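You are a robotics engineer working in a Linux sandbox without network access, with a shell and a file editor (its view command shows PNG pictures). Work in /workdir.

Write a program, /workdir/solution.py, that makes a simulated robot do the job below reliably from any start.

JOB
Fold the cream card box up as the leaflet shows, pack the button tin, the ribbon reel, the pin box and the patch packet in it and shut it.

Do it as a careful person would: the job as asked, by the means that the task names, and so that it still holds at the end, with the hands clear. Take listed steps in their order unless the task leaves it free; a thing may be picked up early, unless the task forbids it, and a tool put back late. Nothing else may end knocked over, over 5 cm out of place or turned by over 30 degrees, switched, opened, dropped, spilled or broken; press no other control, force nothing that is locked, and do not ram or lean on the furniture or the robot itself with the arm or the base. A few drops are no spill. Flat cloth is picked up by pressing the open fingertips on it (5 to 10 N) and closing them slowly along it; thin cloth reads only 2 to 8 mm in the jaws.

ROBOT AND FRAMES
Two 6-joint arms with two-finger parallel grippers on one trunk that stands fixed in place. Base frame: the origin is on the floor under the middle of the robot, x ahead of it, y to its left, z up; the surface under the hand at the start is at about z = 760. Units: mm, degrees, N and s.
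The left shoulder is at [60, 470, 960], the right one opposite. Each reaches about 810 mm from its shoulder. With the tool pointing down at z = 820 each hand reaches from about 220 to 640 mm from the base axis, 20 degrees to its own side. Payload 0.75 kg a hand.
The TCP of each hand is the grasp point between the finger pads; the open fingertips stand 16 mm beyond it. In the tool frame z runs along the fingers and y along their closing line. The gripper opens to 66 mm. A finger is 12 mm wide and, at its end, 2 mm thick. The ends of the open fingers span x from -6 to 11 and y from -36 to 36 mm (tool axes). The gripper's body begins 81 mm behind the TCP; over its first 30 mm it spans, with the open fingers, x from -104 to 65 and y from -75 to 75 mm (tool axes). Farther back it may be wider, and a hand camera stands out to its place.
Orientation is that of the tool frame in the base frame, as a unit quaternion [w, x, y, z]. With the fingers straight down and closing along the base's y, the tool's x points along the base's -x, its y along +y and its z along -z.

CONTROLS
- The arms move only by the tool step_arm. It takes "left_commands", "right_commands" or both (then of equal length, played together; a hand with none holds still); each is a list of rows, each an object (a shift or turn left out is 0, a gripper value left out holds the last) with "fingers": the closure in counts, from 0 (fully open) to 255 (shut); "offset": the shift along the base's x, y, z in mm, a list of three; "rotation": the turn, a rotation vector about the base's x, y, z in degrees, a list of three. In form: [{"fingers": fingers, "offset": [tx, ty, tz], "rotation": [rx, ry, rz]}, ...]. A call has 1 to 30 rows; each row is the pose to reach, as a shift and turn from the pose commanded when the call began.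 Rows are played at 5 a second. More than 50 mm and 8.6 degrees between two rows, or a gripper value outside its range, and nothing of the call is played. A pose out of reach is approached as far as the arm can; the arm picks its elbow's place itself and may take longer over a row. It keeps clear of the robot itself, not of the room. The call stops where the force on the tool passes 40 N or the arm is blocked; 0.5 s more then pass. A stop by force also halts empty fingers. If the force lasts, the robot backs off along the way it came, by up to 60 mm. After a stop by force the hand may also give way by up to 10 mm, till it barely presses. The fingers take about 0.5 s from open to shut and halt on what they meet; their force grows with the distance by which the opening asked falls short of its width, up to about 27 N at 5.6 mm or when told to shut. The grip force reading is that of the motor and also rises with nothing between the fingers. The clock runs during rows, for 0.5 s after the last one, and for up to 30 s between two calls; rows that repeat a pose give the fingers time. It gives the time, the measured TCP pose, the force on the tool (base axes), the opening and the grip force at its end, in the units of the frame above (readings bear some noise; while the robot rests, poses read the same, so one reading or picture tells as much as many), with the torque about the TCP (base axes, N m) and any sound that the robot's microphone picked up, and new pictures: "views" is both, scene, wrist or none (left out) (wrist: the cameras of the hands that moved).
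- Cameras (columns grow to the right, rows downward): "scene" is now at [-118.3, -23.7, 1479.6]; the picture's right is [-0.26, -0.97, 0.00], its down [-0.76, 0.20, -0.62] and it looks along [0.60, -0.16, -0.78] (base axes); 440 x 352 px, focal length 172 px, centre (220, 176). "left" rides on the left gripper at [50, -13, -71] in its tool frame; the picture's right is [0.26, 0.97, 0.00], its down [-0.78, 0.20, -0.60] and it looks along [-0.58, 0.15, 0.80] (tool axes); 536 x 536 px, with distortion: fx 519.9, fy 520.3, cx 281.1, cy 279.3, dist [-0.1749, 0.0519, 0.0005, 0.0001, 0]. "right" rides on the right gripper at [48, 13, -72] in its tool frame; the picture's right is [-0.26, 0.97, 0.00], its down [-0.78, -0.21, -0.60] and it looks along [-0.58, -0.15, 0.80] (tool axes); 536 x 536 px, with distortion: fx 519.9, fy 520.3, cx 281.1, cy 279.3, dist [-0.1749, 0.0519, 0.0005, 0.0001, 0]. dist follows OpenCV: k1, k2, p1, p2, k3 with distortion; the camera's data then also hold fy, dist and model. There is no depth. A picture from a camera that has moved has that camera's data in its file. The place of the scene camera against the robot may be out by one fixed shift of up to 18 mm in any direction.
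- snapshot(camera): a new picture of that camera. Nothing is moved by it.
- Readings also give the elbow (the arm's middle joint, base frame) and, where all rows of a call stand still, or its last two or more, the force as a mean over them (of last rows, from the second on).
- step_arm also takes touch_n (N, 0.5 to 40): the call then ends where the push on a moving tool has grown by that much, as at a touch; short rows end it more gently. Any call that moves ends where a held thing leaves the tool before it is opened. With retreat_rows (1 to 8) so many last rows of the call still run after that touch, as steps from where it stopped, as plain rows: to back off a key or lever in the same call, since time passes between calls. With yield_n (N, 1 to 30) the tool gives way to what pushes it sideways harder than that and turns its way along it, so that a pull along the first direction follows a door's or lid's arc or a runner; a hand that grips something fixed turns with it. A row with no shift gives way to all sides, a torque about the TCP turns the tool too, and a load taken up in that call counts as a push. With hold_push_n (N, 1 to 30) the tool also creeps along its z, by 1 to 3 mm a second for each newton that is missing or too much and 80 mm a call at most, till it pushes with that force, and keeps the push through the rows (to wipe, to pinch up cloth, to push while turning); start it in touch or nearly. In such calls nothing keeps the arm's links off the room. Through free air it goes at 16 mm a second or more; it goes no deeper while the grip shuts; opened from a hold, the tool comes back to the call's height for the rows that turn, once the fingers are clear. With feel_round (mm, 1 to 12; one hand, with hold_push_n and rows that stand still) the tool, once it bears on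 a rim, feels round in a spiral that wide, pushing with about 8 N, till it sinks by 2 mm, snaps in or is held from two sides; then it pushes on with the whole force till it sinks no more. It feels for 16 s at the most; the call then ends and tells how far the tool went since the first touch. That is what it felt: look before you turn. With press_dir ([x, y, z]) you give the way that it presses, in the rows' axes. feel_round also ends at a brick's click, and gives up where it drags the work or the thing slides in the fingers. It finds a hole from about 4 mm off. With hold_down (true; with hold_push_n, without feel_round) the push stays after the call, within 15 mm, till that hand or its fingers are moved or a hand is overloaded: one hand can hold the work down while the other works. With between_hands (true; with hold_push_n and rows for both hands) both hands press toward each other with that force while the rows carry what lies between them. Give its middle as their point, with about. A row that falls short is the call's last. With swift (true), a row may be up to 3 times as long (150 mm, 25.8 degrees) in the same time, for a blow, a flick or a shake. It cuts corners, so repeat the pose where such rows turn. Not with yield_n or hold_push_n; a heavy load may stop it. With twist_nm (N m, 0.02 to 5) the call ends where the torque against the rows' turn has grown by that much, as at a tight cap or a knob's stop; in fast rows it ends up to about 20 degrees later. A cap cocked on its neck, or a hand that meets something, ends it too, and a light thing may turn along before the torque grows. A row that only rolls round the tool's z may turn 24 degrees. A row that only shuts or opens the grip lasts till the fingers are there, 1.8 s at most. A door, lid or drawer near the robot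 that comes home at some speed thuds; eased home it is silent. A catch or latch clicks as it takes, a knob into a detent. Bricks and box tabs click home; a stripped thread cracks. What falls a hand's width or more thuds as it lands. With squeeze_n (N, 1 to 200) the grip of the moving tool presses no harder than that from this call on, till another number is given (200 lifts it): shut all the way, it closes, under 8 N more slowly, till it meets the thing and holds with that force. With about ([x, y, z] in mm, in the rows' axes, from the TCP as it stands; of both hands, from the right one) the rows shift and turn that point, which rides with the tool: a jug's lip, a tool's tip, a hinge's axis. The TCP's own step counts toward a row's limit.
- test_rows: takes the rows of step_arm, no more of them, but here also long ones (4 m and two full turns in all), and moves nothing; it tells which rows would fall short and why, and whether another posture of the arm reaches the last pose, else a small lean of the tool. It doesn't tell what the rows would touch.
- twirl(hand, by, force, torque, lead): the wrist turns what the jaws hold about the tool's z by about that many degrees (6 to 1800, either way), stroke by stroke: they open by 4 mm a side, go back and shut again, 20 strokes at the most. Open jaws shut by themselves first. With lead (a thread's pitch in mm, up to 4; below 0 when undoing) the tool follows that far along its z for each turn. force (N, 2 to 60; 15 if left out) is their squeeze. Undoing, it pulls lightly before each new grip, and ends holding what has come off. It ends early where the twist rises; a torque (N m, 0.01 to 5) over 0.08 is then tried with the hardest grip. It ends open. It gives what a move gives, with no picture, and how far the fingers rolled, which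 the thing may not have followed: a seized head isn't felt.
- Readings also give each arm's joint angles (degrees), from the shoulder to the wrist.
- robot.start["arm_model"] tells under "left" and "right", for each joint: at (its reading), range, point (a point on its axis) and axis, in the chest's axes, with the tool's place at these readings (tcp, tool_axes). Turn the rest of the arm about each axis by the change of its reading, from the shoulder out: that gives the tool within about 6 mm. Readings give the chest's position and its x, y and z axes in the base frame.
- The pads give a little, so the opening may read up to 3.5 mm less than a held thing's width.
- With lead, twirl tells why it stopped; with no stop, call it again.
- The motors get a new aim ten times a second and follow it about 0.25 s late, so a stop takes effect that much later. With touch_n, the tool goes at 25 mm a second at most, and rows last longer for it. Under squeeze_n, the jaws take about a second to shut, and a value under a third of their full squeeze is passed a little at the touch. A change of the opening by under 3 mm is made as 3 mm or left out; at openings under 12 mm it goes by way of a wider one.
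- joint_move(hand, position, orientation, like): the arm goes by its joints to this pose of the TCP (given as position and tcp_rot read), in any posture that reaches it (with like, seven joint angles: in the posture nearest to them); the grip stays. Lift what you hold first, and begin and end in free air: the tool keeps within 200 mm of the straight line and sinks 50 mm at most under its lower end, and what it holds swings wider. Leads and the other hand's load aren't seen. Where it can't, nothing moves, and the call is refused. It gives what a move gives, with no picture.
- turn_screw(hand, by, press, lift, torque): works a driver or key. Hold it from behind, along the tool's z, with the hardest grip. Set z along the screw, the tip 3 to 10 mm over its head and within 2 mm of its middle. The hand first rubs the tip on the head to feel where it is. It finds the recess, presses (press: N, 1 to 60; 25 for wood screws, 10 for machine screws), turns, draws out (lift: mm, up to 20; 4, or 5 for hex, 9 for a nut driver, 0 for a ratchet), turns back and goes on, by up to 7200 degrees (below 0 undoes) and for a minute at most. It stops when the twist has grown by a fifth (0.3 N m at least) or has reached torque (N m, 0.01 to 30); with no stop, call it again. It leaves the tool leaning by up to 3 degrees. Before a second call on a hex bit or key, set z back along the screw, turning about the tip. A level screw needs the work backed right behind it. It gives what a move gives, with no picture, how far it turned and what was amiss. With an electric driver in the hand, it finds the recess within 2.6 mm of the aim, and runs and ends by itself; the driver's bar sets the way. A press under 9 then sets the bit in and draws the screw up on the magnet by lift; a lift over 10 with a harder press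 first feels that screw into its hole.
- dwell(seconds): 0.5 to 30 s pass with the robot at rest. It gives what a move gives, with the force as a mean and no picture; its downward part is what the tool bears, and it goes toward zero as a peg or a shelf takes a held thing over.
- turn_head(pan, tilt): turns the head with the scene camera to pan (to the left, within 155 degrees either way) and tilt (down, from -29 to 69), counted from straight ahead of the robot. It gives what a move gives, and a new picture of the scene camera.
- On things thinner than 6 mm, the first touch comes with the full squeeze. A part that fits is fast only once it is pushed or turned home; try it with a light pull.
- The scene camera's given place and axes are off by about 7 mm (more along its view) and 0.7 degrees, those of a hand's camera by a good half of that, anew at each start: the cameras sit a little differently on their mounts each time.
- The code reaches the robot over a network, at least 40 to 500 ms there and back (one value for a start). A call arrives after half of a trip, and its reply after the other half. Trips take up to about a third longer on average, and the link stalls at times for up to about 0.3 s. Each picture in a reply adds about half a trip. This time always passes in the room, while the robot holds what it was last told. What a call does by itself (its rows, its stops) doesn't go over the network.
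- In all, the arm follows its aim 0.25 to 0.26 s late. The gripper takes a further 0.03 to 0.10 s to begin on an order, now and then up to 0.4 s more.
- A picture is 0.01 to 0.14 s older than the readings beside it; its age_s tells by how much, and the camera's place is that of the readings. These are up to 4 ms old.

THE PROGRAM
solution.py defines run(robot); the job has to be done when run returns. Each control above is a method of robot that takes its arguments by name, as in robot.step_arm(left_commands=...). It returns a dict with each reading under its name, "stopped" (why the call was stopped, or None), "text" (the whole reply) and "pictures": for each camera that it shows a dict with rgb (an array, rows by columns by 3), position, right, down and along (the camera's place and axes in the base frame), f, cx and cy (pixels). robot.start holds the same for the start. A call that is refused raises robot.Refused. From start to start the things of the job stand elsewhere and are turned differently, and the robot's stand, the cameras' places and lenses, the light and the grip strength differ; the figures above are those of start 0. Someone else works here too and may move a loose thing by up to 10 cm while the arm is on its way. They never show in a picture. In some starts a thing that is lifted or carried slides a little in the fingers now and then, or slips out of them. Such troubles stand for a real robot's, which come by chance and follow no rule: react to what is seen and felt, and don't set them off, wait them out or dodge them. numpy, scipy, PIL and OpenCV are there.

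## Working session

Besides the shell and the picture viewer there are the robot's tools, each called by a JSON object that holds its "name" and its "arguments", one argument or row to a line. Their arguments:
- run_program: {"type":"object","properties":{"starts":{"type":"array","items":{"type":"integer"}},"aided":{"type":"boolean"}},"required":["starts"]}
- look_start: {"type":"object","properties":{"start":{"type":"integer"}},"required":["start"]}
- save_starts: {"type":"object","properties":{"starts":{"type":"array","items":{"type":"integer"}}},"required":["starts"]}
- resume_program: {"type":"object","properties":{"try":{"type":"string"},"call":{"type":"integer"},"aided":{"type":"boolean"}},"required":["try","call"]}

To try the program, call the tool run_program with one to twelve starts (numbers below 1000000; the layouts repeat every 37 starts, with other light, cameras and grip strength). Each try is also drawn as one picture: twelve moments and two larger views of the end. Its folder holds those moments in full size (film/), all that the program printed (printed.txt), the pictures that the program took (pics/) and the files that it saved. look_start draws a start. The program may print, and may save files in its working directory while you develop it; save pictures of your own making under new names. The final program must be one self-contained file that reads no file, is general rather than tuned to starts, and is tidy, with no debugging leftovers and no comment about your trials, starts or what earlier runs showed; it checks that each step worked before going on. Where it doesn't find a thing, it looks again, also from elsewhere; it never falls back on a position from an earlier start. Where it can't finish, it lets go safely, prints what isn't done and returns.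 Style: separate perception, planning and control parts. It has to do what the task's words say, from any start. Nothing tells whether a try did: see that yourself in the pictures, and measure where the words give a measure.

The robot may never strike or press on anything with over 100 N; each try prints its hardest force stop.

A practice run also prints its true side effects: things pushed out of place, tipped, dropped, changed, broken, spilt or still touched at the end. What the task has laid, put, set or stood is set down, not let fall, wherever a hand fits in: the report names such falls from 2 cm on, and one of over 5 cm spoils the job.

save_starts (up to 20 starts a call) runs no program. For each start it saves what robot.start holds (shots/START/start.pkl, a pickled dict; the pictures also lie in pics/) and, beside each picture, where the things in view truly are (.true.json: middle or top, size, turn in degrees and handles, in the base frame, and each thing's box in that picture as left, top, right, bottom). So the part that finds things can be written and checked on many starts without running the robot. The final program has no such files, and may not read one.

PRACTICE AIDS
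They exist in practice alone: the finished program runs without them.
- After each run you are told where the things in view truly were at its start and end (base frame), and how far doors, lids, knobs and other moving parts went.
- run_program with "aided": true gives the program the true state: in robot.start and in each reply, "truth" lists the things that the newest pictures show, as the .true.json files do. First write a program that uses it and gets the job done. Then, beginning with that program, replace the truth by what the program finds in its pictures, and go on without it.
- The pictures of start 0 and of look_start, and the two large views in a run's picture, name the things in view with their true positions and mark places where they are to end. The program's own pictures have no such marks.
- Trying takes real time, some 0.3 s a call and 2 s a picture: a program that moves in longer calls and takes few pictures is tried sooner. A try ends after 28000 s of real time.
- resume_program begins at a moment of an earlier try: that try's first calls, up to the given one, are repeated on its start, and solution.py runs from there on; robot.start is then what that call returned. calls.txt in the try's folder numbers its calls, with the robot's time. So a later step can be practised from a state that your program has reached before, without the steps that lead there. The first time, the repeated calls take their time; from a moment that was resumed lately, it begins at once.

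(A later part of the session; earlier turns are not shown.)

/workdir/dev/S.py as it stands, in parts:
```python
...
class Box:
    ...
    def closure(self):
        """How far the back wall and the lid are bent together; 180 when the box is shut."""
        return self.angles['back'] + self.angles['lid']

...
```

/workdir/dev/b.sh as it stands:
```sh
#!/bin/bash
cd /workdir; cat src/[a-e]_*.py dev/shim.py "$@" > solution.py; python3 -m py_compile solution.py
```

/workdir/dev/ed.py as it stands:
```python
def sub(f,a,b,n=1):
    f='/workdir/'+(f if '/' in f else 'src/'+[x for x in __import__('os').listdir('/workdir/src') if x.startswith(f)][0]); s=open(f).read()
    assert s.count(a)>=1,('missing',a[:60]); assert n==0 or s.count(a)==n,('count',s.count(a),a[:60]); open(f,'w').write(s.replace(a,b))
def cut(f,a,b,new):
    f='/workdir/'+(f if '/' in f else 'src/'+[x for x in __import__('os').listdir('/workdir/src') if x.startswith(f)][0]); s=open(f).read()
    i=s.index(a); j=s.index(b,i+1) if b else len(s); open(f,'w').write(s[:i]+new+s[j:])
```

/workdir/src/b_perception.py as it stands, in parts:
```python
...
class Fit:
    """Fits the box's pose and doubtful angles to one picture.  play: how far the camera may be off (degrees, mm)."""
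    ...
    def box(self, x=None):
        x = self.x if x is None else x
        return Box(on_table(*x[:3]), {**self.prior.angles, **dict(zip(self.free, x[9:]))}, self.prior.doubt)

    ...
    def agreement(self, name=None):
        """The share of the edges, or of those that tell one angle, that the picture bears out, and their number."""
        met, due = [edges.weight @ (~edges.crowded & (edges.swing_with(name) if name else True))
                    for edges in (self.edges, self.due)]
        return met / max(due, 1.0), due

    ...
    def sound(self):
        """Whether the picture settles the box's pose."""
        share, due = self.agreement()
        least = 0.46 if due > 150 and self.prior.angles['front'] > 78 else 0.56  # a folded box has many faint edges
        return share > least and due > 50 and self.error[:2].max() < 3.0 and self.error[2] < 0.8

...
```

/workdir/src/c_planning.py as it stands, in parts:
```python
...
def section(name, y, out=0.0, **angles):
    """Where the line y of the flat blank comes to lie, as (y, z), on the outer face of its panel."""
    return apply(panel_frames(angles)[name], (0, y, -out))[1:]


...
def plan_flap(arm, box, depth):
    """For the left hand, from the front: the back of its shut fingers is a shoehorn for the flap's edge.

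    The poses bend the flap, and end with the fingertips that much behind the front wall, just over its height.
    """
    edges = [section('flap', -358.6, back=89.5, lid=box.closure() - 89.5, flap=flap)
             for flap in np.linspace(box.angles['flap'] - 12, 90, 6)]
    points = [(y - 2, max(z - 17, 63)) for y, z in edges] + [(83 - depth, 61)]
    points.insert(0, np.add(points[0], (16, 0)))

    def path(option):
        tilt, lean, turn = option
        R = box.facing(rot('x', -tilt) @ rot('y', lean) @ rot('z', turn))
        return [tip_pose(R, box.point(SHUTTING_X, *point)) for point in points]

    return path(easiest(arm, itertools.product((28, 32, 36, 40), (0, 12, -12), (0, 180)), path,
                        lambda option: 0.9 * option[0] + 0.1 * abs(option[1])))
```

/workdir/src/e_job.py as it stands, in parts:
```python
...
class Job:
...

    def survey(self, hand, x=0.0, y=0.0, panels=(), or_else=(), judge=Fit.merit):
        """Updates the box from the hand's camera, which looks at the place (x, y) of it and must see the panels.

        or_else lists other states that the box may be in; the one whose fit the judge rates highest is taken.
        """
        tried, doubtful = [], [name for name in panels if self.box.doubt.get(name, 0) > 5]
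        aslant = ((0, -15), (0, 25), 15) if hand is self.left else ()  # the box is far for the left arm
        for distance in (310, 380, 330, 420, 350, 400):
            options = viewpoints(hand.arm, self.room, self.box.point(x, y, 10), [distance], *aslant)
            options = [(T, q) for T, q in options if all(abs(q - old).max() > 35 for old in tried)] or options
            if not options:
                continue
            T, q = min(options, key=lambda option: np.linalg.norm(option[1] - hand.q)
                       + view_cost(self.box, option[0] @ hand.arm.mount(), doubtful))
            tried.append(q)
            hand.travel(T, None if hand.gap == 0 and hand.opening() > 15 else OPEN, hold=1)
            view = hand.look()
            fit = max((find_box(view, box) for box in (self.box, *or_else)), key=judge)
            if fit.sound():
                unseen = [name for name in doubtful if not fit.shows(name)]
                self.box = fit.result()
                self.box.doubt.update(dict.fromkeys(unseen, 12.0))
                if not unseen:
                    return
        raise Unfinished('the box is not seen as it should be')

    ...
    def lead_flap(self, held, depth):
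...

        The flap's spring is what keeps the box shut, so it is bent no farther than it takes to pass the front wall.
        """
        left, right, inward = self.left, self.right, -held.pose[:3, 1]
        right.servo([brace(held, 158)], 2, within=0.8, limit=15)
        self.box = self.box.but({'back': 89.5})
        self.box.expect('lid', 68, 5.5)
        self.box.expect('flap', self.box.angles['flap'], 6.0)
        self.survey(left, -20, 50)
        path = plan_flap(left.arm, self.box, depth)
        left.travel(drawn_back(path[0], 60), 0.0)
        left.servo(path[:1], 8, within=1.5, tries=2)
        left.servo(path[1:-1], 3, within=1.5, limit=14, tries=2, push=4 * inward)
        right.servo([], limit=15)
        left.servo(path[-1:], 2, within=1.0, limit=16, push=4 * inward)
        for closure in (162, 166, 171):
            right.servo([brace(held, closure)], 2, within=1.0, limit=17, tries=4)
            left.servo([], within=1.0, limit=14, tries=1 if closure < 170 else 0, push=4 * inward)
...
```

```bash
cd /workdir/dev; cat > p1.py <<'E'
from ed import *
sub('e','''or_else=(), judge=Fit.merit):''','''or_else=(), judge=Fit.merit, least=0.0):''')
sub('e','''highest is taken.
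''','''highest is taken.
        Where less than the share least of the edges agree, the hand looks from elsewhere, and asks a little less.
''')
sub('e','''            if fit.sound():
                unseen''','''            if fit.sound() and fit.agreement()[0] > least - 0.04 * len(tried):
                unseen''')
sub('e','''        self.survey(left, -20, 50)
''','''        self.survey(left, -20, 50, least=0.7)
''')
sub('c','''    edges = [section('flap', -358.6, back=89.5, lid=box.closure() - 89.5, flap=flap)
             for flap in np.linspace(box.angles['flap'] - 12, 90, 6)]''','''    edges = [section('flap', -358.6, back=89.5, lid=np.clip(box.closure(), 154, 164) - 89.5, flap=flap)
             for flap in np.linspace(np.clip(box.angles['flap'], 38, 62) - 12, 90, 6)]''')
E
python3 p1.py; cd ..; dev/b.sh
```

```text
(no output)
```

{"name": "run_program", "arguments": {
  "starts": [14,10,4,13,30,5,31,16,20,22,23,25],
  "aided": true
}}

```text
start 14: the program ran to its end; ended at 2191 s after 1148 calls; force stops 0; side effects: none; picture: runs/097_start14/film.png
truly, at the start (base frame, mm): cream card box middle [347.0, -204.0, 761.0], turned -175.0 degrees; button tin middle [426.0, 180.0, 774.0], turned -87.0 degrees; cream card box inside top [347.0, -206.0, 763.0], turned -175.0 degrees; ribbon reel middle [344.0, 89.0, 774.0], turned -87.0 degrees; pin box middle [430.0, 94.0, 773.0], turned -87.0 degrees; patch packet middle [340.0, 175.0, 774.0], turned -87.0 degrees; wooden tray middle [385.0, 135.0, 766.0], turned -87.0 degrees; cream card box inner wall middle [333.0, -30.0, 761.0], turned to 0.0 degrees (shut 90.0, open 0.0); cream card box wall top middle [335.0, -58.0, 761.0], turned to -0.0 degrees (shut 90.0, open 0.0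); cream card box front wall middle [337.0, -87.0, 761.0], turned to -0.0 degrees (shut 90.0, open 0.0); cream card box left front ear middle [459.0, -77.0, 761.0], turned to -0.0 degrees (shut 90.0, open 0.0); cream card box right front ear middle [215.0, -97.0, 761.0], turned to 0.0 degrees (shut 90.0, open 0.0); cream card box right side middle [225.0, -214.0, 761.0], turned to 0.0 degrees (shut 90.0, open 0.0); cream card box left side middle [468.0, -194.0, 761.0], turned to 0.0 degrees (shut 90.0, open 0.0); cream card box back wall middle [356.0, -321.0, 761.0], turned to -0.0 degrees (shut 90.0, open 0.0); cream card box right back ear middle [234.0, -330.0, 761.0], turned to 0.0 degrees (shut 90.0, open 0.0)
truly, at the end (base frame, mm): cream card box middle [398.0, -235.0, 762.0], turned -177.0 degrees; button tin middle [426.0, 180.0, 774.0], turned -87.0 degrees; cream card box inside top [398.0, -237.0, 763.0], turned -177.0 degrees; ribbon reel middle [344.0, 89.0, 774.0], turned -87.0 degrees; pin box middle [430.0, 94.0, 773.0], turned -87.0 degrees; patch packet middle [340.0, 175.0, 774.0], turned -87.0 degrees; cream card box right lid wing middle [304.0, -473.0, 776.0], turned to 47.3 degrees (shut 90.0, open 0.0); cream card box lid flap middle [414.0, -563.0, 778.0], turned to 53.2 degrees (shut 90.0, open 0.0); cream card box lid middle [409.0, -464.0, 761.0], turned to 0.0 degrees (shut 90.0, open 0.0); blue shorts middle [319.0, 491.0, 791.0], its own corners (two of the hem, then the upper outer ends) [[270.0, 507.0, 761.0], [312.0, 391.0, 761.0], [353.0, 440.0, 761.0], [350.0, 485.0, 761.0]], the middle of its top edge [412.0, 521.0, 765.0], 26% lying open; cream card box left lid wing middle [498.0, -463.0, 781.0], turned to 100.8 degrees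 (shut 90.0, open 0.0); cream card box right back ear middle [334.0, -333.0, 787.0], turned to 79.0 degrees (shut 90.0, open 0.0); cream card box back wall middle [404.0, -353.0, 762.0], turned to -0.0 degrees (shut 90.0, open 0.0); cream card box left back ear middle [471.0, -325.0, 788.0], turned to 80.5 degrees (shut 90.0, open 0.0); wooden tray middle [385.0, 135.0, 766.0], turned -87.0 degrees; red t-shirt middle [536.0, 500.0, 792.0], its own corners (two of the hem, then the upper outer ends) [[457.0, 496.0, 761.0], [529.0, 504.0, 761.0], [585.0, 402.0, 761.0], [481.0, 577.0, 761.0]], the middle of its top edge [620.0, 478.0, 765.0], 20% lying open
truly, parts that move: cream card box inner wall turns from 90 (shut) to 0 (open) degrees: 0 at the start, 0 to 154.4 on the way, 98.2 at the end; cream card box wall top turns from 90 (shut) to 0 (open) degrees: -0 at the start, -0.2 to 81.1 on the way, 80.9 at the end; cream card box front wall turns from 90 (shut) to 0 (open) degrees: -0 at the start, -0.1 to 92.8 on the way, 89.5 at the end; cream card box left front ear turns from 90 (shut) to 0 (open) degrees: -0 at the start, -6.6 to 142.2 on the way, 89.6 at the end; cream card box right front ear turns from 90 (shut) to 0 (open) degrees: 0 at the start, -34.6 to 149 on the way, 89.6 at the end; cream card box right side turns from 90 (shut) to 0 (open) degrees: 0 at the start, 0 to 148.2 on the way, 89.1 at the end; cream card box left side turns from 90 (shut) to 0 (open) degrees: 0 at the start, 0 to 137.6 on the way, 88.7 at the end; cream card box back wall turns from 90 (shut) to 0 (open) degrees: -0 at the start, -5 to 0.4 on the way, -0 at the end
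FAIL the wing springs back

start 10: the program ran to its end; ended at 453 s after 226 calls; force stops 0; side effects: none; picture: runs/097_start10/film.png
truly, at the start (base frame, mm): cream card box middle [394.0, -154.0, 761.0], turned 169.0 degrees; button tin middle [445.0, 169.0, 774.0], turned -175.0 degrees; cream card box inside top [394.0, -155.0, 763.0], turned 169.0 degrees; ribbon reel middle [353.0, 248.0, 774.0], turned -175.0 degrees; pin box middle [359.0, 163.0, 773.0], turned -175.0 degrees; patch packet middle [438.0, 255.0, 774.0], turned -175.0 degrees; wooden tray middle [399.0, 209.0, 766.0], turned -175.0 degrees; cream card box right front ear middle [297.0, -15.0, 761.0], turned to -0.0 degrees (shut 90.0, open 0.0); cream card box front wall middle [416.0, -38.0, 761.0], turned to -0.0 degrees (shut 90.0, open 0.0); cream card box right side middle [274.0, -131.0, 761.0], turned to 0.0 degrees (shut 90.0, open 0.0); cream card box wall top middle [422.0, -10.0, 761.0], turned to -0.0 degrees (shut 90.0, open 0.0); cream card box inner wall middle [427.0, 18.0, 761.0], turned to -0.0 degrees (shut 90.0, open 0.0); cream card box left front ear middle [536.0, -61.0, 761.0], turned to -0.0 degrees (shut 90.0, open 0.0); cream card box right back ear middle [253.0, -245.0, 761.0], turned to 0.0 degrees (shut 90.0, open 0.0); cream card box back wall middle [372.0, -269.0, 761.0], turned to -0.0 degrees (shut 90.0, open 0.0); cream card box left side middle [514.0, -177.0, 761.0], turned to 0.0 degrees (shut 90.0, open 0.0)
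truly, at the end (base frame, mm): cream card box middle [393.0, -148.0, 762.0], turned 170.0 degrees; button tin middle [445.0, 169.0, 774.0], turned -175.0 degrees; cream card box inside top [392.0, -150.0, 763.0], turned 170.0 degrees; ribbon reel middle [353.0, 248.0, 774.0], turned -175.0 degrees; pin box middle [359.0, 163.0, 773.0], turned -175.0 degrees; patch packet middle [438.0, 255.0, 774.0], turned -175.0 degrees; cream card box lid flap middle [332.0, -480.0, 762.0], turned to 0.0 degrees (shut 90.0, open 0.0); cream card box lid middle [352.0, -374.0, 761.0], turned to 0.0 degrees (shut 90.0, open 0.0); wooden tray middle [399.0, 209.0, 766.0], turned -175.0 degrees; cream card box left lid wing middle [461.0, -397.0, 761.0], turned to -0.0 degrees (shut 90.0, open 0.0); blue shorts middle [369.0, 541.0, 791.0], its own corners (two of the hem, then the upper outer ends) [[320.0, 557.0, 761.0], [362.0, 441.0, 761.0], [403.0, 490.0, 761.0], [400.0, 535.0, 761.0]], the middle of its top edge [462.0, 571.0, 765.0], 26% lying open; cream card box right lid wing middle [241.0, -357.0, 762.0], turned to 0.0 degrees (shut 90.0, open 0.0); cream card box back wall middle [372.0, -264.0, 761.0], turned to -0.0 degrees (shut 90.0, open 0.0); wrist strap middle [576.0, -630.0, 762.0]; cream card box right back ear middle [256.0, -242.0, 776.0], turned to 0.0 degrees (shut 90.0, open 0.0); cream card box left back ear middle [492.0, -285.0, 762.0], turned to 0.0 degrees (shut 90.0, open 0.0)
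truly, parts that move: cream card box right front ear turns from 90 (shut) to 0 (open) degrees: -0 at the start, -0 to 0.1 on the way, 0 at the end; cream card box front wall turns from 90 (shut) to 0 (open) degrees: -0 at the start, -0 to 0.2 on the way, 0 at the end; cream card box right side turns from 90 (shut) to 0 (open) degrees: 0 at the start, -0.2 to 68.9 on the way, 34.6 at the end; cream card box wall top turns from 90 (shut) to 0 (open) degrees: -0 at the start, -0 to -0 on the way, -0 at the end; cream card box inner wall turns from 90 (shut) to 0 (open) degrees: -0 at the start, -0 to -0 on the way, -0 at the end; cream card box left front ear turns from 90 (shut) to 0 (open) degrees: -0 at the start, -0 to -0 on the way, 0 at the end; cream card box right back ear turns from 90 (shut) to 0 (open) degrees: 0 at the start, 0 to 0 on the way, 0 at the end; cream card box back wall turns from 90 (shut) to 0 (open) degrees: -0 at the start, -0 to 0.1 on the way, -0 at the end
FAIL the side springs back

start 4: the program ran to its end; ended at 2129 s after 1214 calls; force stops 1, the hardest at 40 N; side effects: none; picture: runs/097_start4/film.png
truly, at the start (base frame, mm): cream card box middle [403.0, -257.0, 761.0], turned -171.0 degrees; button tin middle [338.0, 101.0, 774.0], turned 79.0 degrees; cream card box inside top [403.0, -259.0, 763.0], turned -171.0 degrees; ribbon reel middle [439.0, 169.0, 774.0], turned 79.0 degrees; pin box middle [355.0, 185.0, 773.0], turned 79.0 degrees; patch packet middle [423.0, 84.0, 774.0], turned 79.0 degrees; wooden tray middle [389.0, 135.0, 766.0], turned 79.0 degrees; cream card box right front ear middle [263.0, -161.0, 761.0], turned to 0.0 degrees (shut 90.0, open 0.0); cream card box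 front wall middle [384.0, -141.0, 761.0], turned to -0.0 degrees (shut 90.0, open 0.0); cream card box wall top middle [379.0, -113.0, 761.0], turned to 0.0 degrees (shut 90.0, open 0.0); cream card box inner wall middle [374.0, -85.0, 761.0], turned to 0.0 degrees (shut 90.0, open 0.0); cream card box right side middle [282.0, -277.0, 761.0], turned to 0.0 degrees (shut 90.0, open 0.0); cream card box left front ear middle [504.0, -121.0, 761.0], turned to -0.0 degrees (shut 90.0, open 0.0); cream card box left side middle [523.0, -237.0, 761.0], turned to 0.0 degrees (shut 90.0, open 0.0); cream card box right back ear middle [301.0, -392.0, 761.0], turned to 0.0 degrees (shut 90.0, open 0.0); blue shorts middle [369.0, 441.0, 791.0], its own corners (two of the hem, then the upper outer ends) [[320.0, 457.0, 761.0], [362.0, 341.0, 761.0], [403.0, 390.0, 761.0], [400.0, 435.0, 761.0]], the middle of its top edge [462.0, 471.0, 765.0], 26% lying open
truly, at the end (base frame, mm): cream card box middle [386.0, -197.0, 761.0], turned 174.0 degrees; blue shorts middle [369.0, 441.0, 791.0], its own corners (two of the hem, then the upper outer ends) [[320.0, 457.0, 761.0], [362.0, 341.0, 761.0], [403.0, 390.0, 761.0], [400.0, 435.0, 761.0]], the middle of its top edge [462.0, 471.0, 765.0], 26% lying open; cream card box back wall middle [376.0, -289.0, 787.0], turned to 87.6 degrees (shut 90.0, open 0.0); wooden tray middle [389.0, 135.0, 766.0], turned 79.0 degrees; cream card box right back ear middle [309.0, -278.0, 787.0], turned to 89.5 degrees (shut 90.0, open 0.0); red t-shirt middle [586.0, 450.0, 792.0], its own corners (two of the hem, then the upper outer ends) [[507.0, 446.0, 761.0], [579.0, 454.0, 761.0], [635.0, 352.0, 761.0], [531.0, 527.0, 761.0]],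 the middle of its top edge [670.0, 428.0, 765.0], 20% lying open; cream card box lid middle [386.0, -204.0, 812.0], turned to 92.9 degrees (shut 90.0, open 0.0); cream card box right lid wing middle [297.0, -191.0, 792.0], turned to 95.8 degrees (shut 90.0, open 0.0); cream card box right side middle [291.0, -187.0, 787.0], turned to 90.0 degrees (shut 90.0, open 0.0); wrist strap middle [576.0, -730.0, 762.0]; cream card box left side middle [482.0, -208.0, 787.0], turned to 91.2 degrees (shut 90.0, open 0.0)
truly, parts that move: cream card box right front ear turns from 90 (shut) to 0 (open) degrees: 0 at the start, -27.6 to 149.7 on the way, 89.6 at the end; cream card box front wall turns from 90 (shut) to 0 (open) degrees: -0 at the start, -0.1 to 91.7 on the way, 89.5 at the end; cream card box wall top turns from 90 (shut) to 0 (open) degrees: 0 at the start, -0.8 to 83.7 on the way, 82.1 at the end; cream card box inner wall turns from 90 (shut) to 0 (open) degrees: 0 at the start, 0 to 152.6 on the way, 97 at the end; cream card box right side turns from 90 (shut) to 0 (open) degrees: 0 at the start, 0 to 148.1 on the way, 90 at the end; cream card box left front ear turns from 90 (shut) to 0 (open) degrees: -0 at the start, -36.7 to 142.9 on the way, 89.6 at the end; cream card box left side turns from 90 (shut) to 0 (open) degrees: 0 at the start, 0 to 150.2 on the way, 91.2 at the end; cream card box right back ear turns from 90 (shut) to 0 (open) degrees: 0 at the start, -27.7 to 166.3 on the way, 89.5 at the end

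start 13: the program ran to its end; ended at 2417 s after 1261 calls; force stops 1, the hardest at 40 N; side effects: none; picture: runs/097_start13/film.png
truly, at the start (base frame, mm): cream card box middle [461.0, -402.0, 761.0], turned -170.0 degrees; button tin middle [469.0, -26.0, 774.0], turned 169.0 degrees; cream card box inside top [461.0, -403.0, 763.0], turned -170.0 degrees; ribbon reel middle [402.0, 75.0, 774.0], turned 169.0 degrees; pin box middle [385.0, -9.0, 773.0], turned 169.0 degrees; patch packet middle [486.0, 58.0, 774.0], turned 169.0 degrees; wooden tray middle [435.0, 25.0, 766.0], turned 169.0 degrees; cream card box front wall middle [441.0, -286.0, 761.0], turned to -0.0 degrees (shut 90.0, open 0.0); cream card box wall top middle [436.0, -258.0, 761.0], turned to 0.0 degrees (shut 90.0, open 0.0); cream card box right side middle [341.0, -423.0, 761.0], turned to 0.0 degrees (shut 90.0, open 0.0); cream card box inner wall middle [431.0, -230.0, 761.0], turned to 0.0 degrees (shut 90.0, open 0.0); cream card box right front ear middle [321.0, -307.0, 761.0], turned to 0.0 degrees (shut 90.0, open 0.0); cream card box left side middle [581.0, -381.0, 761.0], turned to -0.0 degrees (shut 90.0, open 0.0); blue shorts middle [419.0, 291.0, 791.0], its own corners (two of the hem, then the upper outer ends) [[370.0, 307.0, 761.0], [412.0, 191.0, 761.0], [453.0, 240.0, 761.0], [450.0, 285.0, 761.0]], the middle of its top edge [512.0, 321.0, 765.0], 26% lying open; cream card box left front ear middle [561.0, -265.0, 761.0], turned to -0.0 degrees (shut 90.0, open 0.0); cream card box back wall middle [481.0, -517.0, 761.0], turned to -0.0 degrees (shut 90.0, open 0.0)
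truly, at the end (base frame, mm): cream card box middle [403.0, -203.0, 761.0], turned 176.0 degrees; blue shorts middle [419.0, 291.0, 791.0], its own corners (two of the hem, then the upper outer ends) [[370.0, 307.0, 761.0], [412.0, 191.0, 761.0], [453.0, 240.0, 761.0], [450.0, 285.0, 761.0]], the middle of its top edge [512.0, 321.0, 765.0], 26% lying open; cream card box back wall middle [397.0, -295.0, 787.0], turned to 87.5 degrees (shut 90.0, open 0.0); cream card box lid middle [403.0, -210.0, 813.0], turned to 92.3 degrees (shut 90.0, open 0.0); red t-shirt middle [636.0, 300.0, 792.0], its own corners (two of the hem, then the upper outer ends) [[557.0, 296.0, 761.0], [629.0, 304.0, 761.0], [685.0, 202.0, 761.0], [581.0, 377.0, 761.0]], the middle of its top edge [720.0, 278.0, 765.0], 20% lying open; cream card box right lid wing middle [314.0, -200.0, 793.0], turned to 97.6 degrees (shut 90.0, open 0.0); cream card box right side middle [307.0, -196.0, 787.0], turned to 89.6 degrees (shut 90.0, open 0.0); cream card box left lid wing middle [492.0, -213.0, 793.0], turned to 98.5 degrees (shut 90.0, open 0.0); wooden tray middle [436.0, 25.0, 766.0], turned 169.0 degrees; cream card box left side middle [499.0, -210.0, 787.0], turned to 89.9 degrees (shut 90.0, open 0.0)
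truly, parts that move: cream card box front wall turns from 90 (shut) to 0 (open) degrees: -0 at the start, -3.1 to 91.9 on the way, 89.4 at the end; cream card box wall top turns from 90 (shut) to 0 (open) degrees: 0 at the start, 0 to 88.8 on the way, 87 at the end; cream card box right side turns from 90 (shut) to 0 (open) degrees: 0 at the start, 0 to 148 on the way, 89.6 at the end; cream card box inner wall turns from 90 (shut) to 0 (open) degrees: 0 at the start, 0 to 155.4 on the way, 92.2 at the end; cream card box right front ear turns from 90 (shut) to 0 (open) degrees: 0 at the start, -27.8 to 151.3 on the way, 89.6 at the end; cream card box left side turns from 90 (shut) to 0 (open) degrees: -0 at the start, -0 to 153.7 on the way, 89.9 at the end; cream card box left front ear turns from 90 (shut) to 0 (open) degrees: -0 at the start, -53.7 to 142.6 on the way, 89.6 at the end; cream card box back wall turns from 90 (shut) to 0 (open) degrees: -0 at the start, -2 to 90.5 on the way, 87.5 at the end

start 30: the program ran to its end; ended at 2359 s after 1169 calls; force stops 0; side effects: none; picture: runs/097_start30/film.png
truly, at the start (base frame, mm): cream card box middle [459.0, -405.0, 761.0], turned 173.0 degrees; button tin middle [427.0, -22.0, 774.0], turned 103.0 degrees; cream card box inside top [459.0, -407.0, 763.0], turned 173.0 degrees; ribbon reel middle [492.0, 81.0, 774.0], turned 103.0 degrees; pin box middle [408.0, 62.0, 773.0], turned 103.0 degrees; patch packet middle [511.0, -2.0, 774.0], turned 103.0 degrees; wooden tray middle [459.0, 30.0, 766.0], turned 103.0 degrees; cream card box right front ear middle [352.0, -274.0, 761.0], turned to -0.0 degrees (shut 90.0, open 0.0); cream card box front wall middle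 [473.0, -288.0, 761.0], turned to -0.0 degrees (shut 90.0, open 0.0); cream card box right side middle [338.0, -390.0, 761.0], turned to 0.0 degrees (shut 90.0, open 0.0); cream card box wall top middle [476.0, -260.0, 761.0], turned to -0.0 degrees (shut 90.0, open 0.0); cream card box inner wall middle [480.0, -232.0, 761.0], turned to -0.0 degrees (shut 90.0, open 0.0); blue shorts middle [419.0, 291.0, 791.0], its own corners (two of the hem, then the upper outer ends) [[370.0, 307.0, 761.0], [412.0, 192.0, 761.0], [453.0, 240.0, 761.0], [450.0, 285.0, 761.0]], the middle of its top edge [512.0, 321.0, 765.0], 26% lying open; cream card box right back ear middle [324.0, -506.0, 761.0], turned to 0.0 degrees (shut 90.0, open 0.0); cream card box left front ear middle [594.0, -303.0, 761.0], turned to -0.0 degrees (shut 90.0, open 0.0); cream card box back wall middle [445.0, -521.0, 761.0], turned to -0.0 degrees (shut 90.0, open 0.0)
truly, at the end (base frame, mm): cream card box middle [405.0, -210.0, 761.0], turned 176.0 degrees; blue shorts middle [419.0, 291.0, 791.0], its own corners (two of the hem, then the upper outer ends) [[370.0, 307.0, 761.0], [412.0, 192.0, 761.0], [453.0, 240.0, 761.0], [450.0, 285.0, 761.0]], the middle of its top edge [512.0, 321.0, 765.0], 26% lying open; cream card box back wall middle [399.0, -302.0, 787.0], turned to 89.3 degrees (shut 90.0, open 0.0); cream card box lid middle [405.0, -216.0, 814.0], turned to 89.8 degrees (shut 90.0, open 0.0); cream card box right lid wing middle [294.0, -205.0, 820.0], turned to -16.6 degrees (shut 90.0, open 0.0); red t-shirt middle [636.0, 301.0, 792.0], its own corners (two of the hem, then the upper outer ends) [[557.0, 296.0, 761.0], [629.0, 305.0, 761.0], [685.0, 202.0, 761.0], [581.0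, 377.0, 761.0]], the middle of its top edge [720.0, 278.0, 765.0], 20% lying open; cream card box right side middle [308.0, -203.0, 787.0], turned to 89.0 degrees (shut 90.0, open 0.0); cream card box left lid wing middle [493.0, -218.0, 794.0], turned to 99.4 degrees (shut 90.0, open 0.0); cream card box left side middle [502.0, -217.0, 787.0], turned to 89.6 degrees (shut 90.0, open 0.0); wooden tray middle [460.0, 29.0, 766.0], turned 103.0 degrees
truly, parts that move: cream card box right front ear turns from 90 (shut) to 0 (open) degrees: -0 at the start, -26.2 to 149 on the way, 89.6 at the end; cream card box front wall turns from 90 (shut) to 0 (open) degrees: -0 at the start, -0.1 to 90.5 on the way, 89.5 at the end; cream card box right side turns from 90 (shut) to 0 (open) degrees: 0 at the start, 0 to 147.6 on the way, 89 at the end; cream card box wall top turns from 90 (shut) to 0 (open) degrees: -0 at the start, -0.2 to 85 on the way, 83 at the end; cream card box inner wall turns from 90 (shut) to 0 (open) degrees: -0 at the start, -0 to 150.1 on the way, 96.1 at the end; cream card box right back ear turns from 90 (shut) to 0 (open) degrees: 0 at the start, -26.4 to 168.2 on the way, 93.9 at the end; cream card box left front ear turns from 90 (shut) to 0 (open) degrees: -0 at the start, -10.4 to 143.2 on the way, 89.6 at the end; cream card box back wall turns from 90 (shut) to 0 (open) degrees: -0 at the start, -1.8 to 90.6 on the way, 89.3 at the end

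start 5: the program ran to its end; ended at 1137 s after 610 calls; force stops 1, the hardest at 40 N; side effects: none; picture: runs/097_start5/film.png
truly, at the start (base frame, mm): cream card box middle [445.0, -250.0, 761.0], turned 180.0 degrees; button tin middle [423.0, 169.0, 774.0], turned -93.0 degrees; cream card box inside top [445.0, -252.0, 763.0], turned 180.0 degrees; ribbon reel middle [333.0, 87.0, 774.0], turned -93.0 degrees; pin box middle [419.0, 83.0, 773.0], turned -93.0 degrees; patch packet middle [337.0, 173.0, 774.0], turned -93.0 degrees; wooden tray middle [378.0, 128.0, 766.0], turned -93.0 degrees; cream card box right side middle [323.0, -250.0, 761.0], turned to 0.0 degrees (shut 90.0, open 0.0); cream card box right front ear middle [323.0, -133.0, 761.0], turned to -0.0 degrees (shut 90.0, open 0.0); cream card box front wall middle [445.0, -133.0, 761.0], turned to -0.0 degrees (shut 90.0, open 0.0); cream card box wall top middle [445.0, -104.0, 761.0], turned to 0.0 degrees (shut 90.0, open 0.0); cream card box inner wall middle [445.0, -76.0, 761.0], turned to 0.0 degrees (shut 90.0, open 0.0); cream card box right back ear middle [323.0, -367.0, 761.0], turned to 0.0 degrees (shut 90.0, open 0.0); cream card box back wall middle [445.0, -368.0, 761.0], turned to -0.0 degrees (shut 90.0, open 0.0); cream card box left side middle [567.0, -250.0, 761.0], turned to -0.0 degrees (shut 90.0, open 0.0); cream card box left front ear middle [567.0, -133.0, 761.0], turned to -0.0 degrees (shut 90.0, open 0.0)
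truly, at the end (base frame, mm): cream card box middle [390.0, -273.0, 762.0], turned -180.0 degrees; button tin middle [423.0, 169.0, 774.0], turned -93.0 degrees; cream card box inside top [390.0, -275.0, 763.0], turned -180.0 degrees; ribbon reel middle [333.0, 87.0, 774.0], turned -93.0 degrees; pin box middle [419.0, 83.0, 773.0], turned -93.0 degrees; patch packet middle [337.0, 173.0, 774.0], turned -93.0 degrees; blue shorts middle [369.0, 441.0, 791.0], its own corners (two of the hem, then the upper outer ends) [[320.0, 457.0, 761.0], [362.0, 341.0, 761.0], [403.0, 390.0, 761.0], [400.0, 435.0, 761.0]], the middle of its top edge [462.0, 471.0, 765.0], 26% lying open; cream card box lid middle [391.0, -503.0, 761.0], turned to 0.0 degrees (shut 90.0, open 0.0); cream card box right lid wing middle [279.0, -507.0, 762.0], turned to 0.2 degrees (shut 90.0, open 0.0); cream card box lid flap middle [392.0, -610.0, 762.0], turned to 0.0 degrees (shut 90.0, open 0.0); cream card box right back ear middle [321.0, -369.0, 787.0], turned to 75.2 degrees (shut 90.0, open 0.0); cream card box back wall middle [391.0, -391.0, 762.0], turned to -0.0 degrees (shut 90.0, open 0.0); cream card box left back ear middle [469.0, -366.0, 795.0], turned to 80.6 degrees (shut 90.0, open 0.0); cream card box left lid wing middle [503.0, -505.0, 762.0], turned to 0.1 degrees (shut 90.0, open 0.0); wooden tray middle [378.0, 128.0, 766.0], turned -93.0 degrees; cream card box right side middle [293.0, -274.0, 787.0], turned to 89.2 degrees (shut 90.0, open 0.0)
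truly, parts that move: cream card box right side turns from 90 (shut) to 0 (open) degrees: 0 at the start, 0 to 157.5 on the way, 89.2 at the end; cream card box right front ear turns from 90 (shut) to 0 (open) degrees: -0 at the start, -67.5 to 147.1 on the way, 79.4 at the end; cream card box front wall turns from 90 (shut) to 0 (open) degrees: -0 at the start, -0.5 to 0.3 on the way, 0 at the end; cream card box wall top turns from 90 (shut) to 0 (open) degrees: 0 at the start, -0.8 to 11.3 on the way, -0 at the end; cream card box inner wall turns from 90 (shut) to 0 (open) degrees: 0 at the start, 0 to 63.7 on the way, 31.8 at the end; cream card box right back ear turns from 90 (shut) to 0 (open) degrees: 0 at the start, -67.5 to 141.8 on the way, 75.2 at the end; cream card box back wall turns from 90 (shut) to 0 (open) degrees: -0 at the start, -0.6 to 1.7 on the way, -0 at the end; cream card box left side turns from 90 (shut) to 0 (open) degrees: -0 at the start, -0 to 152.1 on the way, 70.2 at the end
FAIL the inner springs back

start 31: the program ran to its end; ended at 2542 s after 1239 calls; force stops 1, the hardest at 40 N; side effects: none; picture: runs/097_start31/film.png
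truly, at the start (base frame, mm): cream card box middle [367.0, -157.0, 761.0], turned -178.0 degrees; button tin middle [439.0, 234.0, 774.0], turned -76.0 degrees; cream card box inside top [367.0, -159.0, 763.0], turned -178.0 degrees; ribbon reel middle [375.0, 131.0, 774.0], turned -76.0 degrees; pin box middle [459.0, 151.0, 773.0], turned -76.0 degrees; patch packet middle [355.0, 214.0, 774.0], turned -76.0 degrees; cream card box left side middle [489.0, -152.0, 761.0], turned to 0.0 degrees (shut 90.0, open 0.0); cream card box front wall middle [362.0, -40.0, 761.0], turned to -0.0 degrees (shut 90.0, open 0.0); cream card box wall top middle [361.0, -11.0, 761.0], turned to -0.0 degrees (shut 90.0, open 0.0); cream card box left front ear middle [484.0, -35.0, 761.0], turned to -0.0 degrees (shut 90.0, open 0.0); cream card box back wall middle [372.0, -274.0, 761.0], turned to -0.0 degrees (shut 90.0, open 0.0); cream card box right side middle [245.0, -162.0, 761.0], turned to -0.0 degrees (shut 90.0, open 0.0); cream card box inner wall middle [360.0, 17.0, 761.0], turned to 0.0 degrees (shut 90.0, open 0.0); cream card box left back ear middle [494.0, -269.0, 761.0], turned to 0.0 degrees (shut 90.0, open 0.0); cream card box right front ear middle [240.0, -45.0, 761.0], turned to 0.0 degrees (shut 90.0, open 0.0); cream card box right back ear middle [250.0, -279.0, 761.0], turned to 0.0 degrees (shut 90.0, open 0.0)
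truly, at the end (base frame, mm): wooden tray middle [407.0, 182.0, 766.0], turned -77.0 degrees; blue shorts middle [369.0, 541.0, 791.0], its own corners (two of the hem, then the upper outer ends) [[320.0, 557.0, 761.0], [362.0, 442.0, 761.0], [403.0, 490.0, 761.0], [400.0, 535.0, 761.0]], the middle of its top edge [462.0, 571.0, 765.0], 26% lying open; cream card box back wall middle [385.0, -300.0, 787.0], turned to 87.6 degrees (shut 90.0, open 0.0); wrist strap middle [576.0, -630.0, 762.0]; cream card box lid middle [393.0, -215.0, 813.0], turned to 92.3 degrees (shut 90.0, open 0.0); cream card box right lid wing middle [304.0, -204.0, 793.0], turned to 98.2 degrees (shut 90.0, open 0.0); red t-shirt middle [586.0, 551.0, 792.0], its own corners (two of the hem, then the upper outer ends) [[507.0, 546.0, 761.0], [579.0, 555.0, 761.0], [635.0, 452.0, 761.0], [531.0, 627.0, 761.0]], the middle of its top edge [670.0, 528.0, 765.0], 20% lying open; cream card box right side middle [297.0, -199.0, 787.0], turned to 90.4 degrees (shut 90.0, open 0.0); cream card box left lid wing middle [481.0, -219.0, 793.0], turned to 99.9 degrees (shut 90.0, open 0.0); cream card box left side middle [489.0, -216.0, 787.0], turned to 90.2 degrees (shut 90.0, open 0.0)
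truly, parts that move: cream card box left side turns from 90 (shut) to 0 (open) degrees: 0 at the start, 0 to 134.8 on the way, 90.2 at the end; cream card box front wall turns from 90 (shut) to 0 (open) degrees: -0 at the start, -0.1 to 93.1 on the way, 89.4 at the end; cream card box wall top turns from 90 (shut) to 0 (open) degrees: -0 at the start, -0.3 to 88.6 on the way, 87.2 at the end; cream card box left front ear turns from 90 (shut) to 0 (open) degrees: -0 at the start, -1.2 to 140.7 on the way, 89.6 at the end; cream card box back wall turns from 90 (shut) to 0 (open) degrees: -0 at the start, -2.5 to 90.5 on the way, 87.6 at the end; cream card box right side turns from 90 (shut) to 0 (open) degrees: -0 at the start, -0 to 135.7 on the way, 90.4 at the end; cream card box inner wall turns from 90 (shut) to 0 (open) degrees: 0 at the start, 0 to 155.1 on the way, 91.9 at the end; cream card box left back ear turns from 90 (shut) to 0 (open) degrees: 0 at the start, -1.2 to 165.7 on the way, 89.5 at the end

start 16: the program ran to its end; ended at 2504 s after 1360 calls; force stops 0; side effects: none; picture: runs/097_start16/film.png
truly, at the start (base frame, mm): cream card box middle [377.0, -151.0, 761.0], turned -179.0 degrees; button tin middle [409.0, 155.0, 774.0], turned 165.0 degrees; cream card box inside top [377.0, -153.0, 763.0], turned -179.0 degrees; ribbon reel middle [348.0, 260.0, 774.0], turned 165.0 degrees; pin box middle [326.0, 177.0, 773.0], turned 165.0 degrees; patch packet middle [431.0, 238.0, 774.0], turned 165.0 degrees; wooden tray middle [379.0, 208.0, 766.0], turned 165.0 degrees; cream card box right front ear middle [252.0, -37.0, 761.0], turned to 0.0 degrees (shut 90.0, open 0.0); cream card box front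 wall middle [374.0, -34.0, 761.0], turned to -0.0 degrees (shut 90.0, open 0.0); cream card box wall top middle [373.0, -5.0, 761.0], turned to -0.0 degrees (shut 90.0, open 0.0); cream card box right side middle [254.0, -154.0, 761.0], turned to 0.0 degrees (shut 90.0, open 0.0); cream card box inner wall middle [372.0, 23.0, 761.0], turned to -0.0 degrees (shut 90.0, open 0.0); cream card box left front ear middle [496.0, -31.0, 761.0], turned to -0.0 degrees (shut 90.0, open 0.0); cream card box right back ear middle [257.0, -271.0, 761.0], turned to 0.0 degrees (shut 90.0, open 0.0); cream card box back wall middle [379.0, -269.0, 761.0], turned to -0.0 degrees (shut 90.0, open 0.0); cream card box left side middle [499.0, -148.0, 761.0], turned to -0.0 degrees (shut 90.0, open 0.0)
truly, at the end (base frame, mm): cream card box middle [388.0, -209.0, 761.0], turned 176.0 degrees; wooden tray middle [379.0, 208.0, 766.0], turned 165.0 degrees; blue shorts middle [319.0, 541.0, 791.0], its own corners (two of the hem, then the upper outer ends) [[270.0, 557.0, 761.0], [312.0, 441.0, 761.0], [353.0, 490.0, 761.0], [350.0, 535.0, 761.0]], the middle of its top edge [412.0, 571.0, 765.0], 26% lying open; cream card box back wall middle [381.0, -301.0, 787.0], turned to 87.6 degrees (shut 90.0, open 0.0); wrist strap middle [526.0, -630.0, 762.0]; cream card box lid middle [387.0, -216.0, 811.0], turned to 93.1 degrees (shut 90.0, open 0.0); red t-shirt middle [536.0, 550.0, 792.0], its own corners (two of the hem, then the upper outer ends) [[457.0, 546.0, 761.0], [529.0, 554.0, 761.0], [585.0, 452.0, 761.0], [481.0, 627.0, 761.0]], the middle of its top edge [620.0, 528.0, 765.0], 20% lying open; cream card box right side middle [291.0, -202.0, 787.0], turned to 90.0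 degrees (shut 90.0, open 0.0); cream card box left lid wing middle [476.0, -220.0, 792.0], turned to 98.0 degrees (shut 90.0, open 0.0); handwritten list middle [644.0, 277.0, 760.0], its own corners [[517.0, 291.0, 760.0], [588.0, 162.0, 760.0], [772.0, 262.0, 760.0], [701.0, 392.0, 760.0]], 100% lying open; cream card box left side middle [484.0, -216.0, 787.0], turned to 90.1 degrees (shut 90.0, open 0.0); power bank middle [611.0, -715.0, 772.0], turned -101.0 degrees
truly, parts that move: cream card box right front ear turns from 90 (shut) to 0 (open) degrees: 0 at the start, -15.9 to 151 on the way, 89.6 at the end; cream card box front wall turns from 90 (shut) to 0 (open) degrees: -0 at the start, -0.4 to 92.8 on the way, 89.4 at the end; cream card box wall top turns from 90 (shut) to 0 (open) degrees: -0 at the start, -2.1 to 89.7 on the way, 87.9 at the end; cream card box right side turns from 90 (shut) to 0 (open) degrees: 0 at the start, 0 to 142.2 on the way, 90 at the end; cream card box inner wall turns from 90 (shut) to 0 (open) degrees: -0 at the start, -0 to 155.1 on the way, 91.3 at the end; cream card box left front ear turns from 90 (shut) to 0 (open) degrees: -0 at the start, -25.7 to 144.6 on the way, 89.6 at the end; cream card box right back ear turns from 90 (shut) to 0 (open) degrees: 0 at the start, -15.9 to 164.3 on the way, 89.5 at the end; cream card box back wall turns from 90 (shut) to 0 (open) degrees: -0 at the start, -1.5 to 90.5 on the way, 87.6 at the end

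start 20: the program ran to its end; ended at 1915 s after 1031 calls; force stops 1, the hardest at 40 N; side effects: none; picture: runs/097_start20/film.png
truly, at the start (base frame, mm): cream card box middle [435.0, -357.0, 761.0], turned 180.0 degrees; button tin middle [426.0, 103.0, 774.0], turned -98.0 degrees; cream card box inside top [435.0, -359.0, 763.0], turned 180.0 degrees; ribbon reel middle [329.0, 30.0, 774.0], turned -98.0 degrees; pin box middle [415.0, 18.0, 773.0], turned -98.0 degrees; patch packet middle [341.0, 115.0, 774.0], turned -98.0 degrees; cream card box right front ear middle [314.0, -238.0, 761.0], turned to -0.0 degrees (shut 90.0, open 0.0); cream card box wall top middle [436.0, -211.0, 761.0], turned to -0.0 degrees (shut 90.0, open 0.0); cream card box inner wall middle [436.0, -182.0, 761.0], turned to -0.0 degrees (shut 90.0, open 0.0); cream card box front wall middle [436.0, -240.0, 761.0], turned to -0.0 degrees (shut 90.0, open 0.0); wooden tray middle [378.0, 67.0, 766.0], turned -98.0 degrees; cream card box right side middle [313.0, -356.0, 761.0], turned to 0.0 degrees (shut 90.0, open 0.0); cream card box left front ear middle [558.0, -240.0, 761.0], turned to -0.0 degrees (shut 90.0, open 0.0); blue shorts middle [369.0, 341.0, 791.0], its own corners (two of the hem, then the upper outer ends) [[320.0, 357.0, 761.0], [362.0, 241.0, 761.0], [403.0, 290.0, 761.0], [400.0, 335.0, 761.0]], the middle of its top edge [462.0, 371.0, 765.0], 26% lying open; cream card box left side middle [557.0, -358.0, 761.0], turned to -0.0 degrees (shut 90.0, open 0.0); cream card box right back ear middle [312.0, -473.0, 761.0], turned to 0.0 degrees (shut 90.0, open 0.0)
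truly, at the end (base frame, mm): cream card box middle [393.0, -213.0, 761.0], turned 178.0 degrees; blue shorts middle [369.0, 341.0, 791.0], its own corners (two of the hem, then the upper outer ends) [[320.0, 357.0, 761.0], [362.0, 241.0, 761.0], [403.0, 290.0, 761.0], [400.0, 335.0, 761.0]], the middle of its top edge [462.0, 371.0, 765.0], 26% lying open; cream card box back wall middle [390.0, -305.0, 787.0], turned to 87.7 degrees (shut 90.0, open 0.0); red t-shirt middle [586.0, 350.0, 792.0], its own corners (two of the hem, then the upper outer ends) [[507.0, 346.0, 761.0], [579.0, 354.0, 761.0], [635.0, 252.0, 761.0], [531.0, 427.0, 761.0]], the middle of its top edge [670.0, 328.0, 765.0], 20% lying open; cream card box lid middle [393.0, -220.0, 813.0], turned to 92.1 degrees (shut 90.0, open 0.0); wooden tray middle [378.0, 66.0, 766.0], turned -98.0 degrees; cream card box right lid wing middle [300.0, -214.0, 793.0], turned to 87.8 degrees (shut 90.0, open 0.0); cream card box right side middle [296.0, -210.0, 787.0], turned to 89.2 degrees (shut 90.0, open 0.0); cream card box left lid wing middle [482.0, -219.0, 793.0], turned to 98.0 degrees (shut 90.0, open 0.0); cream card box left side middle [490.0, -215.0, 787.0], turned to 89.2 degrees (shut 90.0, open 0.0)
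truly, parts that move: cream card box right front ear turns from 90 (shut) to 0 (open) degrees: -0 at the start, -13.8 to 150.4 on the way, 89.6 at the end; cream card box wall top turns from 90 (shut) to 0 (open) degrees: -0 at the start, -0.1 to 81.1 on the way, 80.8 at the end; cream card box inner wall turns from 90 (shut) to 0 (open) degrees: -0 at the start, -0 to 144.8 on the way, 98.3 at the end; cream card box front wall turns from 90 (shut) to 0 (open) degrees: -0 at the start, -1 to 90.6 on the way, 89.5 at the end; cream card box right side turns from 90 (shut) to 0 (open) degrees: 0 at the start, 0 to 140.3 on the way, 89.2 at the end; cream card box left front ear turns from 90 (shut) to 0 (open) degrees: -0 at the start, -9.7 to 143.1 on the way, 89.6 at the end; cream card box left side turns from 90 (shut) to 0 (open) degrees: -0 at the start, -0 to 139 on the way, 89.2 at the end; cream card box right back ear turns from 90 (shut) to 0 (open) degrees: 0 at the start, -13.8 to 167.5 on the way, 90 at the end

start 22: the program ran to its end; ended at 2313 s after 1118 calls; force stops 2, the hardest at 40 N; side effects: none; picture: runs/097_start22/film.png
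truly, at the start (base frame, mm): cream card box middle [450.0, -258.0, 761.0], turned 178.0 degrees; button tin middle [466.0, 130.0, 774.0], turned -96.0 degrees; cream card box inside top [450.0, -260.0, 763.0], turned 178.0 degrees; ribbon reel middle [370.0, 55.0, 774.0], turned -96.0 degrees; pin box middle [456.0, 45.0, 773.0], turned -96.0 degrees; patch packet middle [380.0, 140.0, 774.0], turned -96.0 degrees; cream card box right side middle [328.0, -254.0, 761.0], turned to 0.0 degrees (shut 90.0, open 0.0); cream card box back wall middle [446.0, -376.0, 761.0], turned to -0.0 degrees (shut 90.0, open 0.0); cream card box right back ear middle [324.0, -371.0, 761.0], turned to 0.0 degrees (shut 90.0, open 0.0); cream card box front wall middle [454.0, -141.0, 761.0], turned to -0.0 degrees (shut 90.0, open 0.0); cream card box left side middle [572.0, -262.0, 761.0], turned to -0.0 degrees (shut 90.0, open 0.0); wooden tray middle [418.0, 93.0, 766.0], turned -96.0 degrees; cream card box right front ear middle [332.0, -137.0, 761.0], turned to -0.0 degrees (shut 90.0, open 0.0); cream card box left back ear middle [568.0, -379.0, 761.0], turned to 0.0 degrees (shut 90.0, open 0.0); cream card box wall top middle [455.0, -112.0, 761.0], turned to 0.0 degrees (shut 90.0, open 0.0); cream card box lid middle [442.0, -488.0, 761.0], turned to 0.0 degrees (shut 90.0, open 0.0)
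truly, at the end (base frame, mm): cream card box middle [411.0, -204.0, 761.0], turned 177.0 degrees; blue shorts middle [369.0, 441.0, 791.0], its own corners (two of the hem, then the upper outer ends) [[320.0, 457.0, 761.0], [362.0, 341.0, 761.0], [403.0, 390.0, 761.0], [400.0, 435.0, 761.0]], the middle of its top edge [462.0, 471.0, 765.0], 26% lying open; cream card box back wall middle [406.0, -296.0, 787.0], turned to 87.6 degrees (shut 90.0, open 0.0); red t-shirt middle [586.0, 450.0, 792.0], its own corners (two of the hem, then the upper outer ends) [[507.0, 446.0, 761.0], [579.0, 454.0, 761.0], [635.0, 352.0, 761.0], [531.0, 527.0, 761.0]], the middle of its top edge [670.0, 428.0, 765.0], 20% lying open; wooden tray middle [418.0, 93.0, 766.0], turned -96.0 degrees; cream card box lid middle [410.0, -211.0, 812.0], turned to 92.5 degrees (shut 90.0, open 0.0); cream card box right side middle [314.0, -199.0, 787.0], turned to 90.5 degrees (shut 90.0, open 0.0); wrist strap middle [576.0, -730.0, 762.0]; cream card box left lid wing middle [499.0, -212.0, 793.0], turned to 99.9 degrees (shut 90.0, open 0.0); cream card box left side middle [507.0, -208.0, 787.0], turned to 89.3 degrees (shut 90.0, open 0.0)
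truly, parts that move: cream card box right side turns from 90 (shut) to 0 (open) degrees: 0 at the start, 0 to 157 on the way, 90.5 at the end; cream card box back wall turns from 90 (shut) to 0 (open) degrees: -0 at the start, -1 to 90.5 on the way, 87.6 at the end; cream card box right back ear turns from 90 (shut) to 0 (open) degrees: 0 at the start, -67.2 to 164.2 on the way, 89.5 at the end; cream card box front wall turns from 90 (shut) to 0 (open) degrees: -0 at the start, -5 to 90.5 on the way, 89.5 at the end; cream card box left side turns from 90 (shut) to 0 (open) degrees: -0 at the start, -0 to 139.9 on the way, 89.3 at the end; cream card box right front ear turns from 90 (shut) to 0 (open) degrees: -0 at the start, -67.2 to 148 on the way, 89.6 at the end; cream card box left back ear turns from 90 (shut) to 0 (open) degrees: 0 at the start, -11.2 to 168.1 on the way, 89.7 at the end; cream card box wall top turns from 90 (shut) to 0 (open) degrees: 0 at the start, -0.1 to 81.8 on the way, 80 at the end

start 23: the program ran to its end; ended at 1959 s after 1028 calls; force stops 1, the hardest at 40 N; side effects: none; picture: runs/097_start23/film.png
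truly, at the start (base frame, mm): cream card box middle [445.0, -350.0, 761.0], turned 180.0 degrees; button tin middle [394.0, 36.0, 774.0], turned 104.0 degrees; cream card box inside top [445.0, -352.0, 763.0], turned 180.0 degrees; ribbon reel middle [456.0, 140.0, 774.0], turned 104.0 degrees; pin box middle [373.0, 119.0, 773.0], turned 104.0 degrees; patch packet middle [477.0, 57.0, 774.0], turned 104.0 degrees; wooden tray middle [425.0, 88.0, 766.0], turned 104.0 degrees; cream card box left side middle [567.0, -350.0, 761.0], turned to -0.0 degrees (shut 90.0, open 0.0); cream card box back wall middle [445.0, -468.0, 761.0], turned to -0.0 degrees (shut 90.0, open 0.0); cream card box front wall middle [445.0, -233.0, 761.0], turned to -0.0 degrees (shut 90.0, open 0.0); cream card box right side middle [323.0, -350.0, 761.0], turned to 0.0 degrees (shut 90.0, open 0.0); cream card box left back ear middle [567.0, -467.0, 761.0], turned to 0.0 degrees (shut 90.0, open 0.0); cream card box wall top middle [445.0, -204.0, 761.0], turned to 0.0 degrees (shut 90.0, open 0.0); cream card box left front ear middle [567.0, -233.0, 761.0], turned to -0.0 degrees (shut 90.0, open 0.0); cream card box right back ear middle [323.0, -467.0, 761.0], turned to 0.0 degrees (shut 90.0, open 0.0); cream card box inner wall middle [445.0, -176.0, 761.0], turned to 0.0 degrees (shut 90.0, open 0.0)
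truly, at the end (base frame, mm): cream card box middle [393.0, -206.0, 761.0], turned 177.0 degrees; button tin middle [358.0, -244.0, 773.0], turned -16.0 degrees; cream card box inside top [393.0, -208.0, 763.0], turned 177.0 degrees; ribbon reel middle [456.0, 140.0, 774.0], turned 104.0 degrees; pin box middle [398.0, 28.0, 773.0], turned 55.0 degrees; patch packet middle [477.0, 57.0, 774.0], turned 104.0 degrees; cream card box lid flap middle [376.0, -504.0, 881.0], turned to 47.2 degrees (shut 90.0, open 0.0); cream card box right lid wing middle [293.0, -410.0, 842.0], turned to 98.7 degrees (shut 90.0, open 0.0); cream card box lid middle [381.0, -421.0, 823.0], turned to -0.6 degrees (shut 90.0, open 0.0); blue shorts middle [369.0, 341.0, 791.0], its own corners (two of the hem, then the upper outer ends) [[320.0, 357.0, 761.0], [362.0, 242.0, 761.0], [403.0, 290.0, 761.0], [400.0, 335.0, 761.0]], the middle of its top edge [462.0, 371.0, 765.0], 26% lying open; cream card box left lid wing middle [470.0, -420.0, 842.0], turned to 99.7 degrees (shut 90.0, open 0.0); cream card box back wall middle [387.0, -321.0, 773.0], turned to 26.8 degrees (shut 90.0, open 0.0); cream card box right back ear middle [321.0, -290.0, 787.0], turned to 91.0 degrees (shut 90.0, open 0.0); cream card box left back ear middle [456.0, -298.0, 787.0], turned to 91.1 degrees (shut 90.0, open 0.0); red t-shirt middle [586.0, 351.0, 792.0], its own corners (two of the hem, then the upper outer ends) [[507.0, 346.0, 761.0], [579.0, 355.0, 761.0], [635.0, 252.0, 761.0], [531.0, 427.0, 761.0]], the middle of its top edge [670.0, 328.0, 765.0], 20% lying open; wooden tray middle [425.0, 88.0, 766.0], turned 104.0 degrees
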